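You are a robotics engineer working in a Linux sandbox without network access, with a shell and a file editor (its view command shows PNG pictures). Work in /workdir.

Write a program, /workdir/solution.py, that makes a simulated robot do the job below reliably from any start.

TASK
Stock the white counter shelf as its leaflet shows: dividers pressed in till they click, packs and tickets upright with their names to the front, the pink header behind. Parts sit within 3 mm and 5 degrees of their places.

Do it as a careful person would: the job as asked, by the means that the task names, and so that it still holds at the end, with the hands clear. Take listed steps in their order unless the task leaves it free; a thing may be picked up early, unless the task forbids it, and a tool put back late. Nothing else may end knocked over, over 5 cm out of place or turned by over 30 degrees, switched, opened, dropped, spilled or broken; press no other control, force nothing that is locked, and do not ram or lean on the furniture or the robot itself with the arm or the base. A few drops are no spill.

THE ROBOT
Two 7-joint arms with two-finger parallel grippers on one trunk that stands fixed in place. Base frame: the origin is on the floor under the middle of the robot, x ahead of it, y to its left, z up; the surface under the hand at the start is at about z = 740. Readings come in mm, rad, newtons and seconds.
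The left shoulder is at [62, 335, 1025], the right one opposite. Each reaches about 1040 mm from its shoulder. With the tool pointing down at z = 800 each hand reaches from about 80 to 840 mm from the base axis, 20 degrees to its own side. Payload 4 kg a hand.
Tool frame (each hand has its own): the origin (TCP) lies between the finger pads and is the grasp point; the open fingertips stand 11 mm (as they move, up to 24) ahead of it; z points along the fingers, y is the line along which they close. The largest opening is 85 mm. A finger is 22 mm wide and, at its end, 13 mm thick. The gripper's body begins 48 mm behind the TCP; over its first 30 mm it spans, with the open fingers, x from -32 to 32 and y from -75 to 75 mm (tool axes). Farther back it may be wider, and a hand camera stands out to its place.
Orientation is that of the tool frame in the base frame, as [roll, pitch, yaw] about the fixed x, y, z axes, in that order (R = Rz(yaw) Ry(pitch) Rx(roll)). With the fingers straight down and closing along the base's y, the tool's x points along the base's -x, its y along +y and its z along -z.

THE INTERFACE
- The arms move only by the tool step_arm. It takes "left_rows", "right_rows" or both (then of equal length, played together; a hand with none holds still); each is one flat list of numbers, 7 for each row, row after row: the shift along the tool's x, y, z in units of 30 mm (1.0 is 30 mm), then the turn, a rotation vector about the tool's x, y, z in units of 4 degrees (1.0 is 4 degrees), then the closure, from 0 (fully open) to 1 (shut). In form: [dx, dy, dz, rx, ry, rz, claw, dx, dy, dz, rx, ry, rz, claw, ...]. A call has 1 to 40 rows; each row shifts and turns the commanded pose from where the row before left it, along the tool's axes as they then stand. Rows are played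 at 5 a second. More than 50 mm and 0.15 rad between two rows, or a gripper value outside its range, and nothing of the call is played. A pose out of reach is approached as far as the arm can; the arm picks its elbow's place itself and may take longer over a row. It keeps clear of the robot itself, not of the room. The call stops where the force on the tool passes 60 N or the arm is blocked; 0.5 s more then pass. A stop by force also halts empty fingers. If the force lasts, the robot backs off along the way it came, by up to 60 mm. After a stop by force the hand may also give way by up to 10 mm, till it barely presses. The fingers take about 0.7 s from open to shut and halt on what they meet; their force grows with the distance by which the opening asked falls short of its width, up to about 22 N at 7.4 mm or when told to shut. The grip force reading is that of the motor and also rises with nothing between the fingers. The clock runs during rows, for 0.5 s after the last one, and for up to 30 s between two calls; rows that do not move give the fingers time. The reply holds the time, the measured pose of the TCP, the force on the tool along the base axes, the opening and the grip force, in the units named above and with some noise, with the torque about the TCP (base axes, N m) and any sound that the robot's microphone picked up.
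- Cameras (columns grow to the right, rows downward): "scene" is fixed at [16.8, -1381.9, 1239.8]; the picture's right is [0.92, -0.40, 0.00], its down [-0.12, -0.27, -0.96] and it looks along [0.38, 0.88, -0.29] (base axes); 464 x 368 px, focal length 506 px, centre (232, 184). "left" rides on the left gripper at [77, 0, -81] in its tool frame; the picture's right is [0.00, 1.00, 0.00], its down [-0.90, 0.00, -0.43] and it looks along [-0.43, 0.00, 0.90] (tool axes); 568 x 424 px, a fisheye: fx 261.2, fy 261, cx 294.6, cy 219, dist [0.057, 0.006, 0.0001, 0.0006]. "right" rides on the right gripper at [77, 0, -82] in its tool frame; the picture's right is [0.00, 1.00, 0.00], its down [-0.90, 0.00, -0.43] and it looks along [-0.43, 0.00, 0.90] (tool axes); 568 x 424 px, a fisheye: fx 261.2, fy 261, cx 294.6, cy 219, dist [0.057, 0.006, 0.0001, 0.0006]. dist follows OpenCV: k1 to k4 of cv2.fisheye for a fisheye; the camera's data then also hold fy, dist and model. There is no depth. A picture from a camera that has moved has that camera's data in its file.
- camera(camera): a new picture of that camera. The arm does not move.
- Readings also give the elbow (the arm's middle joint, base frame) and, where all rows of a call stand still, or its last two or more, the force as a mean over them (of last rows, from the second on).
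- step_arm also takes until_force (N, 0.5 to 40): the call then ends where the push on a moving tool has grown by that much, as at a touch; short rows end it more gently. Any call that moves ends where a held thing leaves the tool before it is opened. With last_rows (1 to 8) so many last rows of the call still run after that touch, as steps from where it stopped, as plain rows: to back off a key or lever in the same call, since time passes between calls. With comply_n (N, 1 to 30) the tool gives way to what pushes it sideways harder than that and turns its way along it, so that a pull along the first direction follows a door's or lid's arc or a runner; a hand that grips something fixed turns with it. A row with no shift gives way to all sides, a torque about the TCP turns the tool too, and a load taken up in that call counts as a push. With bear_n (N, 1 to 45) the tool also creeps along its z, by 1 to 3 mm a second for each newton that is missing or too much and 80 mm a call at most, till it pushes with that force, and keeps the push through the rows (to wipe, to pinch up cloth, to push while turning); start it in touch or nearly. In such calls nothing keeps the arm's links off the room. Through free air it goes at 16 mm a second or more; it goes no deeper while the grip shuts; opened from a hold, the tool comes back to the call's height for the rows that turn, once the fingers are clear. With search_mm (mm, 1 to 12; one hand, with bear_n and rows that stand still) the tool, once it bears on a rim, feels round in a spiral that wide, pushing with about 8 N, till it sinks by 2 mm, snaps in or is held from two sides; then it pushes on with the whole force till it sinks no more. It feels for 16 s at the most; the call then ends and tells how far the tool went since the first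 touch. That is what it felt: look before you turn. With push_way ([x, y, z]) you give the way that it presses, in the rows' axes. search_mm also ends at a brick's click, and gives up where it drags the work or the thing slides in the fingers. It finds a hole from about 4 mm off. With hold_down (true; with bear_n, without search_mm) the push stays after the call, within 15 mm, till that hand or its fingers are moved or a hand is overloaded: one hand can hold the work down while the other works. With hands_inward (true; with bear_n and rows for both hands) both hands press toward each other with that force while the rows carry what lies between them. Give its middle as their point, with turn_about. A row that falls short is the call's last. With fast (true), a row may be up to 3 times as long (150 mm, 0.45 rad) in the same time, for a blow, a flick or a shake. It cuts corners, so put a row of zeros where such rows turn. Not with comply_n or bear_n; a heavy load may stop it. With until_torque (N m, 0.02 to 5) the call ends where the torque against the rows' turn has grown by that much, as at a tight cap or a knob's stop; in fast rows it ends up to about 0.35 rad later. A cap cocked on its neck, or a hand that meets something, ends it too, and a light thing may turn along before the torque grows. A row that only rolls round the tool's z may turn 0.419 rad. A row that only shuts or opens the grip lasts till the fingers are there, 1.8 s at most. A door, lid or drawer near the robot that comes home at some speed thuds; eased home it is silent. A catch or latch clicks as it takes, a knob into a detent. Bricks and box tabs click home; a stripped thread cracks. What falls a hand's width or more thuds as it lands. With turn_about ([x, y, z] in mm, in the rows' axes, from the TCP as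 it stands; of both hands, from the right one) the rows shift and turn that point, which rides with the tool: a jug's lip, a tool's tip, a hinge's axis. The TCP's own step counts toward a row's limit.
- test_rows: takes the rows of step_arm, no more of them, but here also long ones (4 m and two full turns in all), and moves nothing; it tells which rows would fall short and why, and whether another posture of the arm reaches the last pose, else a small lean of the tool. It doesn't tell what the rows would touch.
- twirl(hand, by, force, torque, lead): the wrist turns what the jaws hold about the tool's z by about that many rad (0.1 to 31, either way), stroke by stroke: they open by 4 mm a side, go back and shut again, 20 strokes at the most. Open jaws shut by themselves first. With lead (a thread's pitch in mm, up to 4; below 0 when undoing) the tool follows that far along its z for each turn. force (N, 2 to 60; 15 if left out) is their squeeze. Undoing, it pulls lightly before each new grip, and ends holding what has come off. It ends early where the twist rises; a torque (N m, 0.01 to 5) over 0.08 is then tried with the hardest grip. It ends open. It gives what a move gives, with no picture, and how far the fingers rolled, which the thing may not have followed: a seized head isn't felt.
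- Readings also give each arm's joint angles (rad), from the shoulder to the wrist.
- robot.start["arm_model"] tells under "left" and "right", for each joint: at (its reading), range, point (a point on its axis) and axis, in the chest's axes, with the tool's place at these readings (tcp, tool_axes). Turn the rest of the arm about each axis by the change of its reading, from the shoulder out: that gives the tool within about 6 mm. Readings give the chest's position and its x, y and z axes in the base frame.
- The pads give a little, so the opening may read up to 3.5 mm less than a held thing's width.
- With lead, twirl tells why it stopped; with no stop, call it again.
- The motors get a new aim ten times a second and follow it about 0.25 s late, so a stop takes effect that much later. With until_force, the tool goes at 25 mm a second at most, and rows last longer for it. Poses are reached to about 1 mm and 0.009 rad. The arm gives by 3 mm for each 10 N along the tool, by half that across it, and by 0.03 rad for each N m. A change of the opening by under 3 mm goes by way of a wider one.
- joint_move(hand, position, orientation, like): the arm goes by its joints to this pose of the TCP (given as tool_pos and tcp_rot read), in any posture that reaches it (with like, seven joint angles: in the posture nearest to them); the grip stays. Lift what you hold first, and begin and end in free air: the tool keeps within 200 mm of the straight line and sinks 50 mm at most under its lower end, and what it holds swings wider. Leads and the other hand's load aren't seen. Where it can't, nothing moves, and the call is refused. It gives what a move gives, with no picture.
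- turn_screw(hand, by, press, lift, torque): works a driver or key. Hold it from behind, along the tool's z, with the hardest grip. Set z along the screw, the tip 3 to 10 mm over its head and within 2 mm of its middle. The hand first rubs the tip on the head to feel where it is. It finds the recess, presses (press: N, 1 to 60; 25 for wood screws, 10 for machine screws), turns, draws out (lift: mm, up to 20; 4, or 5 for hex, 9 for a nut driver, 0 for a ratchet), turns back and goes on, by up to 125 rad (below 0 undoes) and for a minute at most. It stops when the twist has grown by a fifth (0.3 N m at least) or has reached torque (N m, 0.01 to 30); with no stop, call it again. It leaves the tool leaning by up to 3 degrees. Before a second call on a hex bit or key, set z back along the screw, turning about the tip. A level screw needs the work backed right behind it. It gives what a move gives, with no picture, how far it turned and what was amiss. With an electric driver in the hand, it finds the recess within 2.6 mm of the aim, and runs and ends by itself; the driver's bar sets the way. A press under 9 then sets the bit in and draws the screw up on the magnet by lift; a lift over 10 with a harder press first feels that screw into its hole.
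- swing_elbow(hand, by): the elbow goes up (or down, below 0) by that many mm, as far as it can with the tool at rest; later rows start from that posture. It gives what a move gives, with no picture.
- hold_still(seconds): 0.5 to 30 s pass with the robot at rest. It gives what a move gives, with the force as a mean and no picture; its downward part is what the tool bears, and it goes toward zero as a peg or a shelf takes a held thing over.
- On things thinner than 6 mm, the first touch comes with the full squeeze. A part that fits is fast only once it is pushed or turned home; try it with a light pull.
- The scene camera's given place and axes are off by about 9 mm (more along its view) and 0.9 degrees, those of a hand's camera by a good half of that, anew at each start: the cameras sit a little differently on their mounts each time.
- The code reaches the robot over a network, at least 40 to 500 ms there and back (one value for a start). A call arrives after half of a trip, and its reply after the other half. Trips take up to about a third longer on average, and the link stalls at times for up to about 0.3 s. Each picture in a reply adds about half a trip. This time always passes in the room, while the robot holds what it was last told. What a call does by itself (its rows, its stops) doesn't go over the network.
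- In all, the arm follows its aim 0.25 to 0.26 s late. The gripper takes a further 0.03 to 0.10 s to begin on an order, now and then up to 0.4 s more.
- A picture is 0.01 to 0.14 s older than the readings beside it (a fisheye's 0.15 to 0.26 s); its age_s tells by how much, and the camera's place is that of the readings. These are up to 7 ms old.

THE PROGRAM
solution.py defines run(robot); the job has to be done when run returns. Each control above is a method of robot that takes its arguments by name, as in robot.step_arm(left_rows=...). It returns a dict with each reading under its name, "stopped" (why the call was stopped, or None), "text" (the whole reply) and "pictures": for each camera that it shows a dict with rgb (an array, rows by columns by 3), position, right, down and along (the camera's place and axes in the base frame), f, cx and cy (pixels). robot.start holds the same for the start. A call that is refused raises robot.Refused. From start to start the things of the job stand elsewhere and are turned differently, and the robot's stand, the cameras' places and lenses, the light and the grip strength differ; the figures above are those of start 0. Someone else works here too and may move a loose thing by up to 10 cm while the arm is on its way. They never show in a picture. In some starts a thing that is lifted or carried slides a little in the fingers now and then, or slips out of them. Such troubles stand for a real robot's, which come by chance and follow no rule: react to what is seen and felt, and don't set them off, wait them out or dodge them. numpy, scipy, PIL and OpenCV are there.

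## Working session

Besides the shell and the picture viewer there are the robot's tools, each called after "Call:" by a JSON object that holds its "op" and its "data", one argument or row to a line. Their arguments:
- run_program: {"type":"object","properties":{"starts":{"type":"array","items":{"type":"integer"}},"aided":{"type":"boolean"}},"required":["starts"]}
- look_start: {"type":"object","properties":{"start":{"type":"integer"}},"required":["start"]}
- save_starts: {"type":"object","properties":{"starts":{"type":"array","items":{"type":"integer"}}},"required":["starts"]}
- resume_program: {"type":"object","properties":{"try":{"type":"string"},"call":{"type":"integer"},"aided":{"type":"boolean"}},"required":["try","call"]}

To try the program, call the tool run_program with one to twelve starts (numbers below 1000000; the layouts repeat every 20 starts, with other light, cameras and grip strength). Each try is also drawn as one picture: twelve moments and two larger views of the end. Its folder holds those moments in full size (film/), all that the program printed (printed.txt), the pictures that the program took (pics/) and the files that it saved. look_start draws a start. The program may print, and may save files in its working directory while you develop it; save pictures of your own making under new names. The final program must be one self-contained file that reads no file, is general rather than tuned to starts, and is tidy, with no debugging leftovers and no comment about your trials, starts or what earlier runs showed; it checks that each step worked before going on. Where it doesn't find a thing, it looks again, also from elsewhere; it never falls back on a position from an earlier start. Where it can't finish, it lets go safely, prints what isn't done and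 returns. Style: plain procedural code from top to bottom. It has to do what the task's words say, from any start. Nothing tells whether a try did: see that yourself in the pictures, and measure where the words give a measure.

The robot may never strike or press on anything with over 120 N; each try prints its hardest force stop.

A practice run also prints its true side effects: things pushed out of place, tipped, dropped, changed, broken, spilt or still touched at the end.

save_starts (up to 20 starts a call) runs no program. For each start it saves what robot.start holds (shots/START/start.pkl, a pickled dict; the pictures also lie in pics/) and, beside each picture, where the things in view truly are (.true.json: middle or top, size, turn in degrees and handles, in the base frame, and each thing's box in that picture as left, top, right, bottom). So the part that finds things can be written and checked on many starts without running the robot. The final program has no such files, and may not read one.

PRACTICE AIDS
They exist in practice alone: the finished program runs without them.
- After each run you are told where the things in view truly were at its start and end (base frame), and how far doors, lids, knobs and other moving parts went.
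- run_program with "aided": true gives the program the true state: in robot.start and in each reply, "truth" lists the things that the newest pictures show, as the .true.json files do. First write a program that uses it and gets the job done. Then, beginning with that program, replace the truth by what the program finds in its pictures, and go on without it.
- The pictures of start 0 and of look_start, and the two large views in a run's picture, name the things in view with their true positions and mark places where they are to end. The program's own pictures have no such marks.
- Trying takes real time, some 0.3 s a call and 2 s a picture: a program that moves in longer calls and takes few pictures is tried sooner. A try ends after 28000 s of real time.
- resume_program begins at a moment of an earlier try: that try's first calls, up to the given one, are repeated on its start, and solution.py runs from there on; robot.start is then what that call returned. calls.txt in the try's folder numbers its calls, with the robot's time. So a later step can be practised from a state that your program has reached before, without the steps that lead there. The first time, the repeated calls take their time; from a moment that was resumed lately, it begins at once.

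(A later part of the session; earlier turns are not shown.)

View /workdir/view/end_034_0.png

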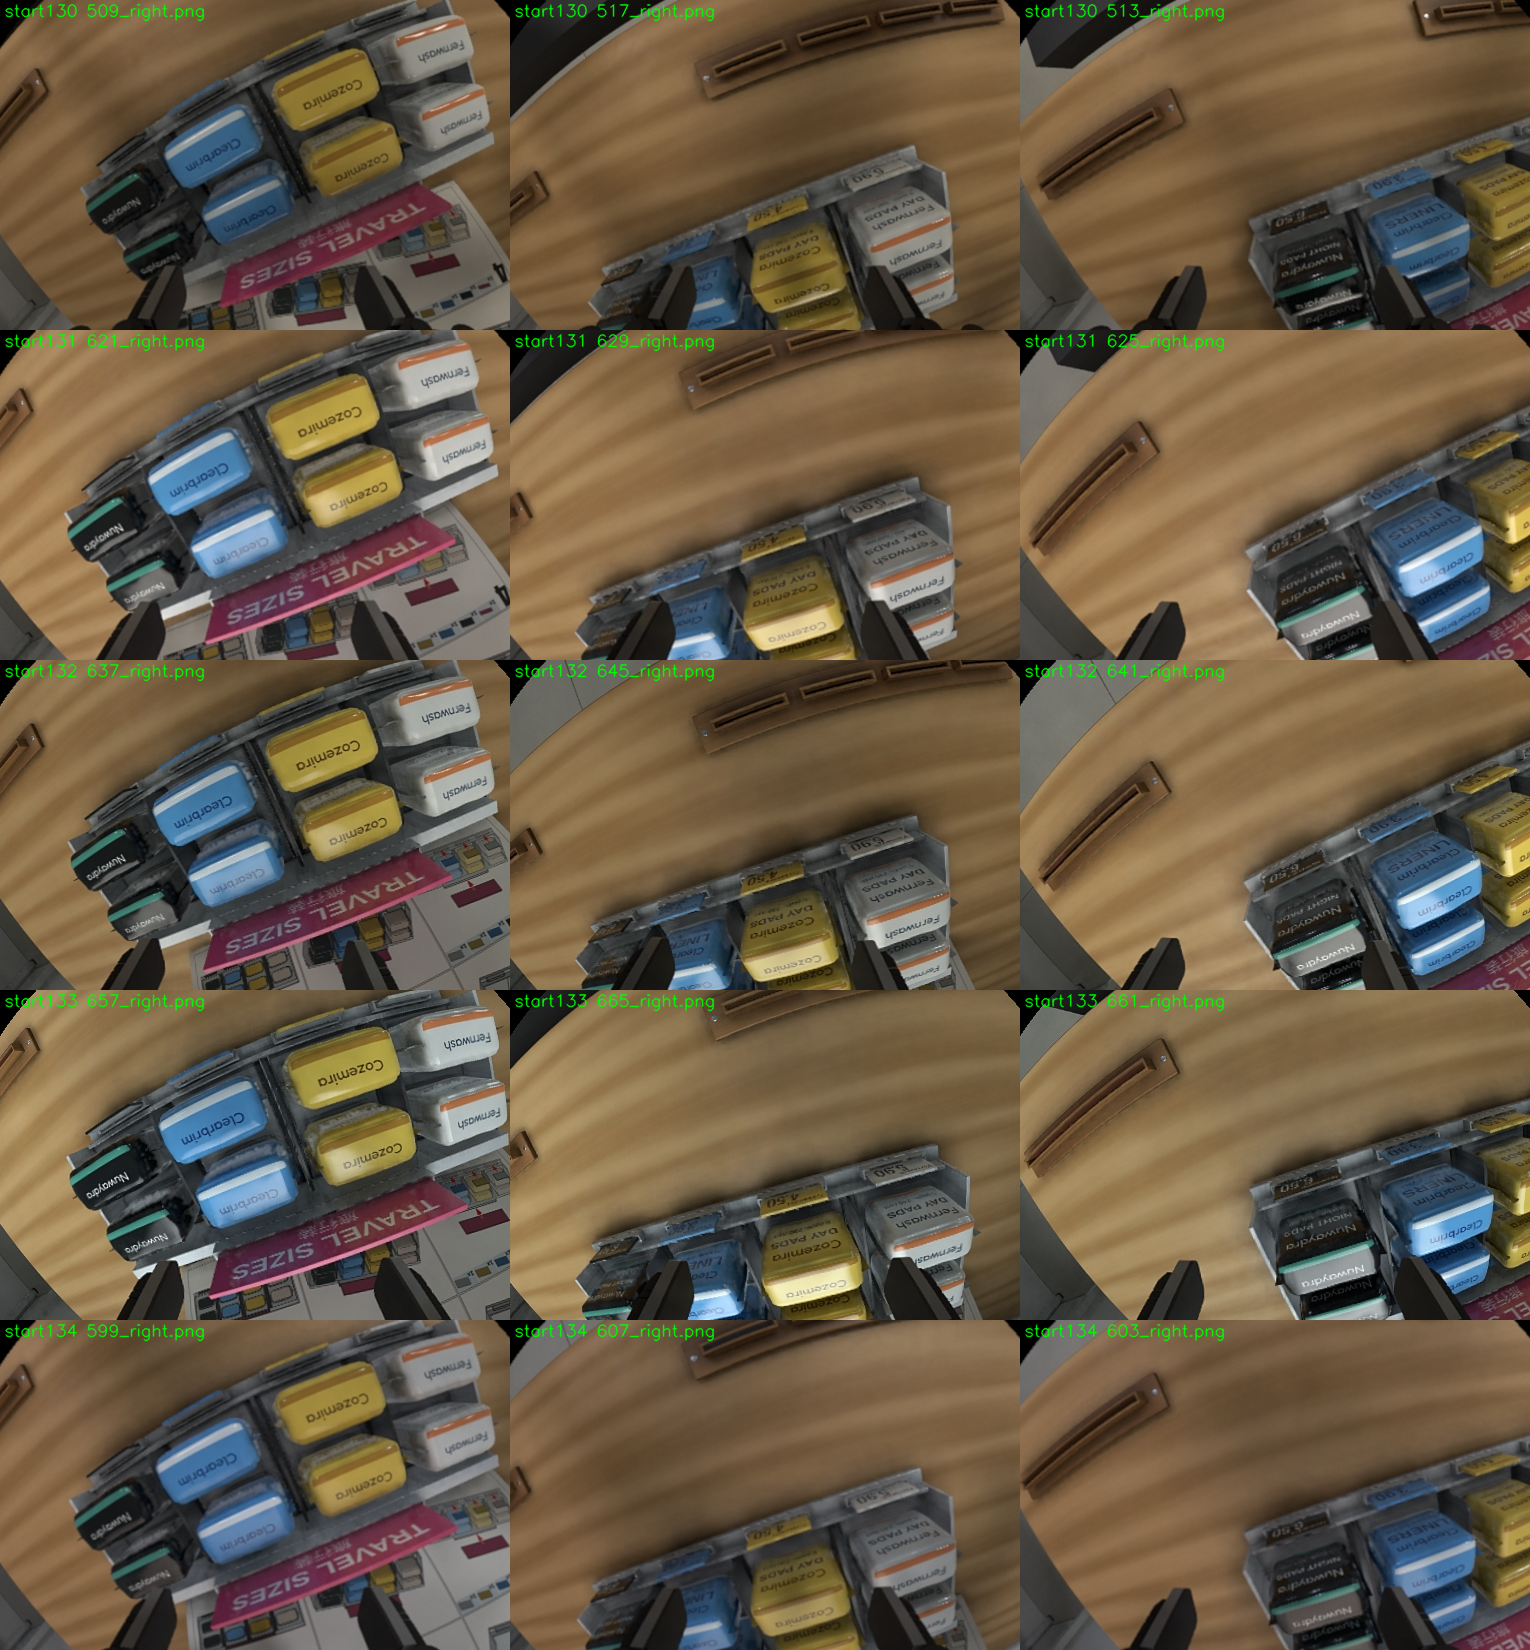

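View /workdir/view/end_034_1.png

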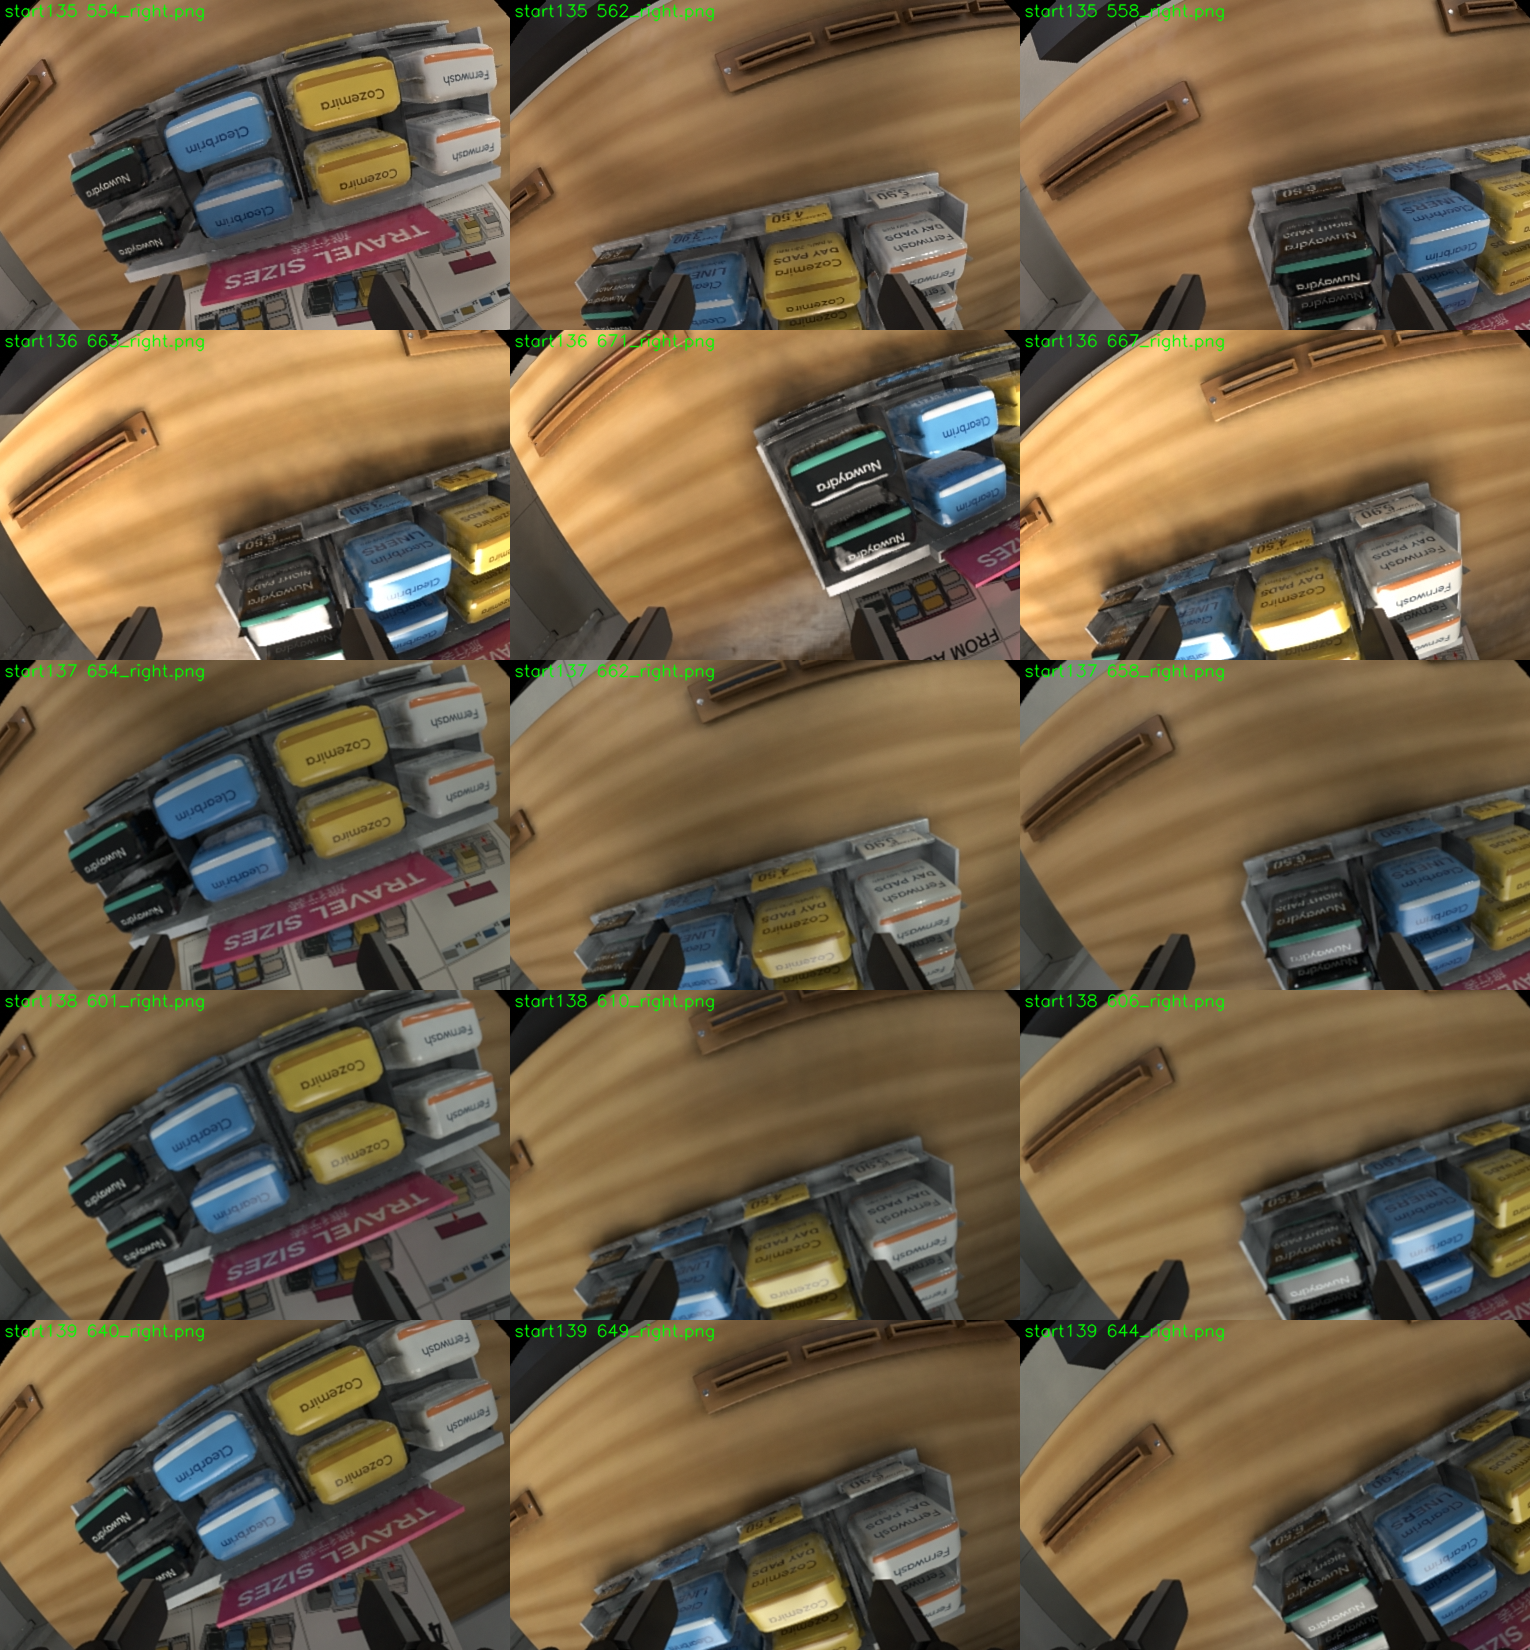

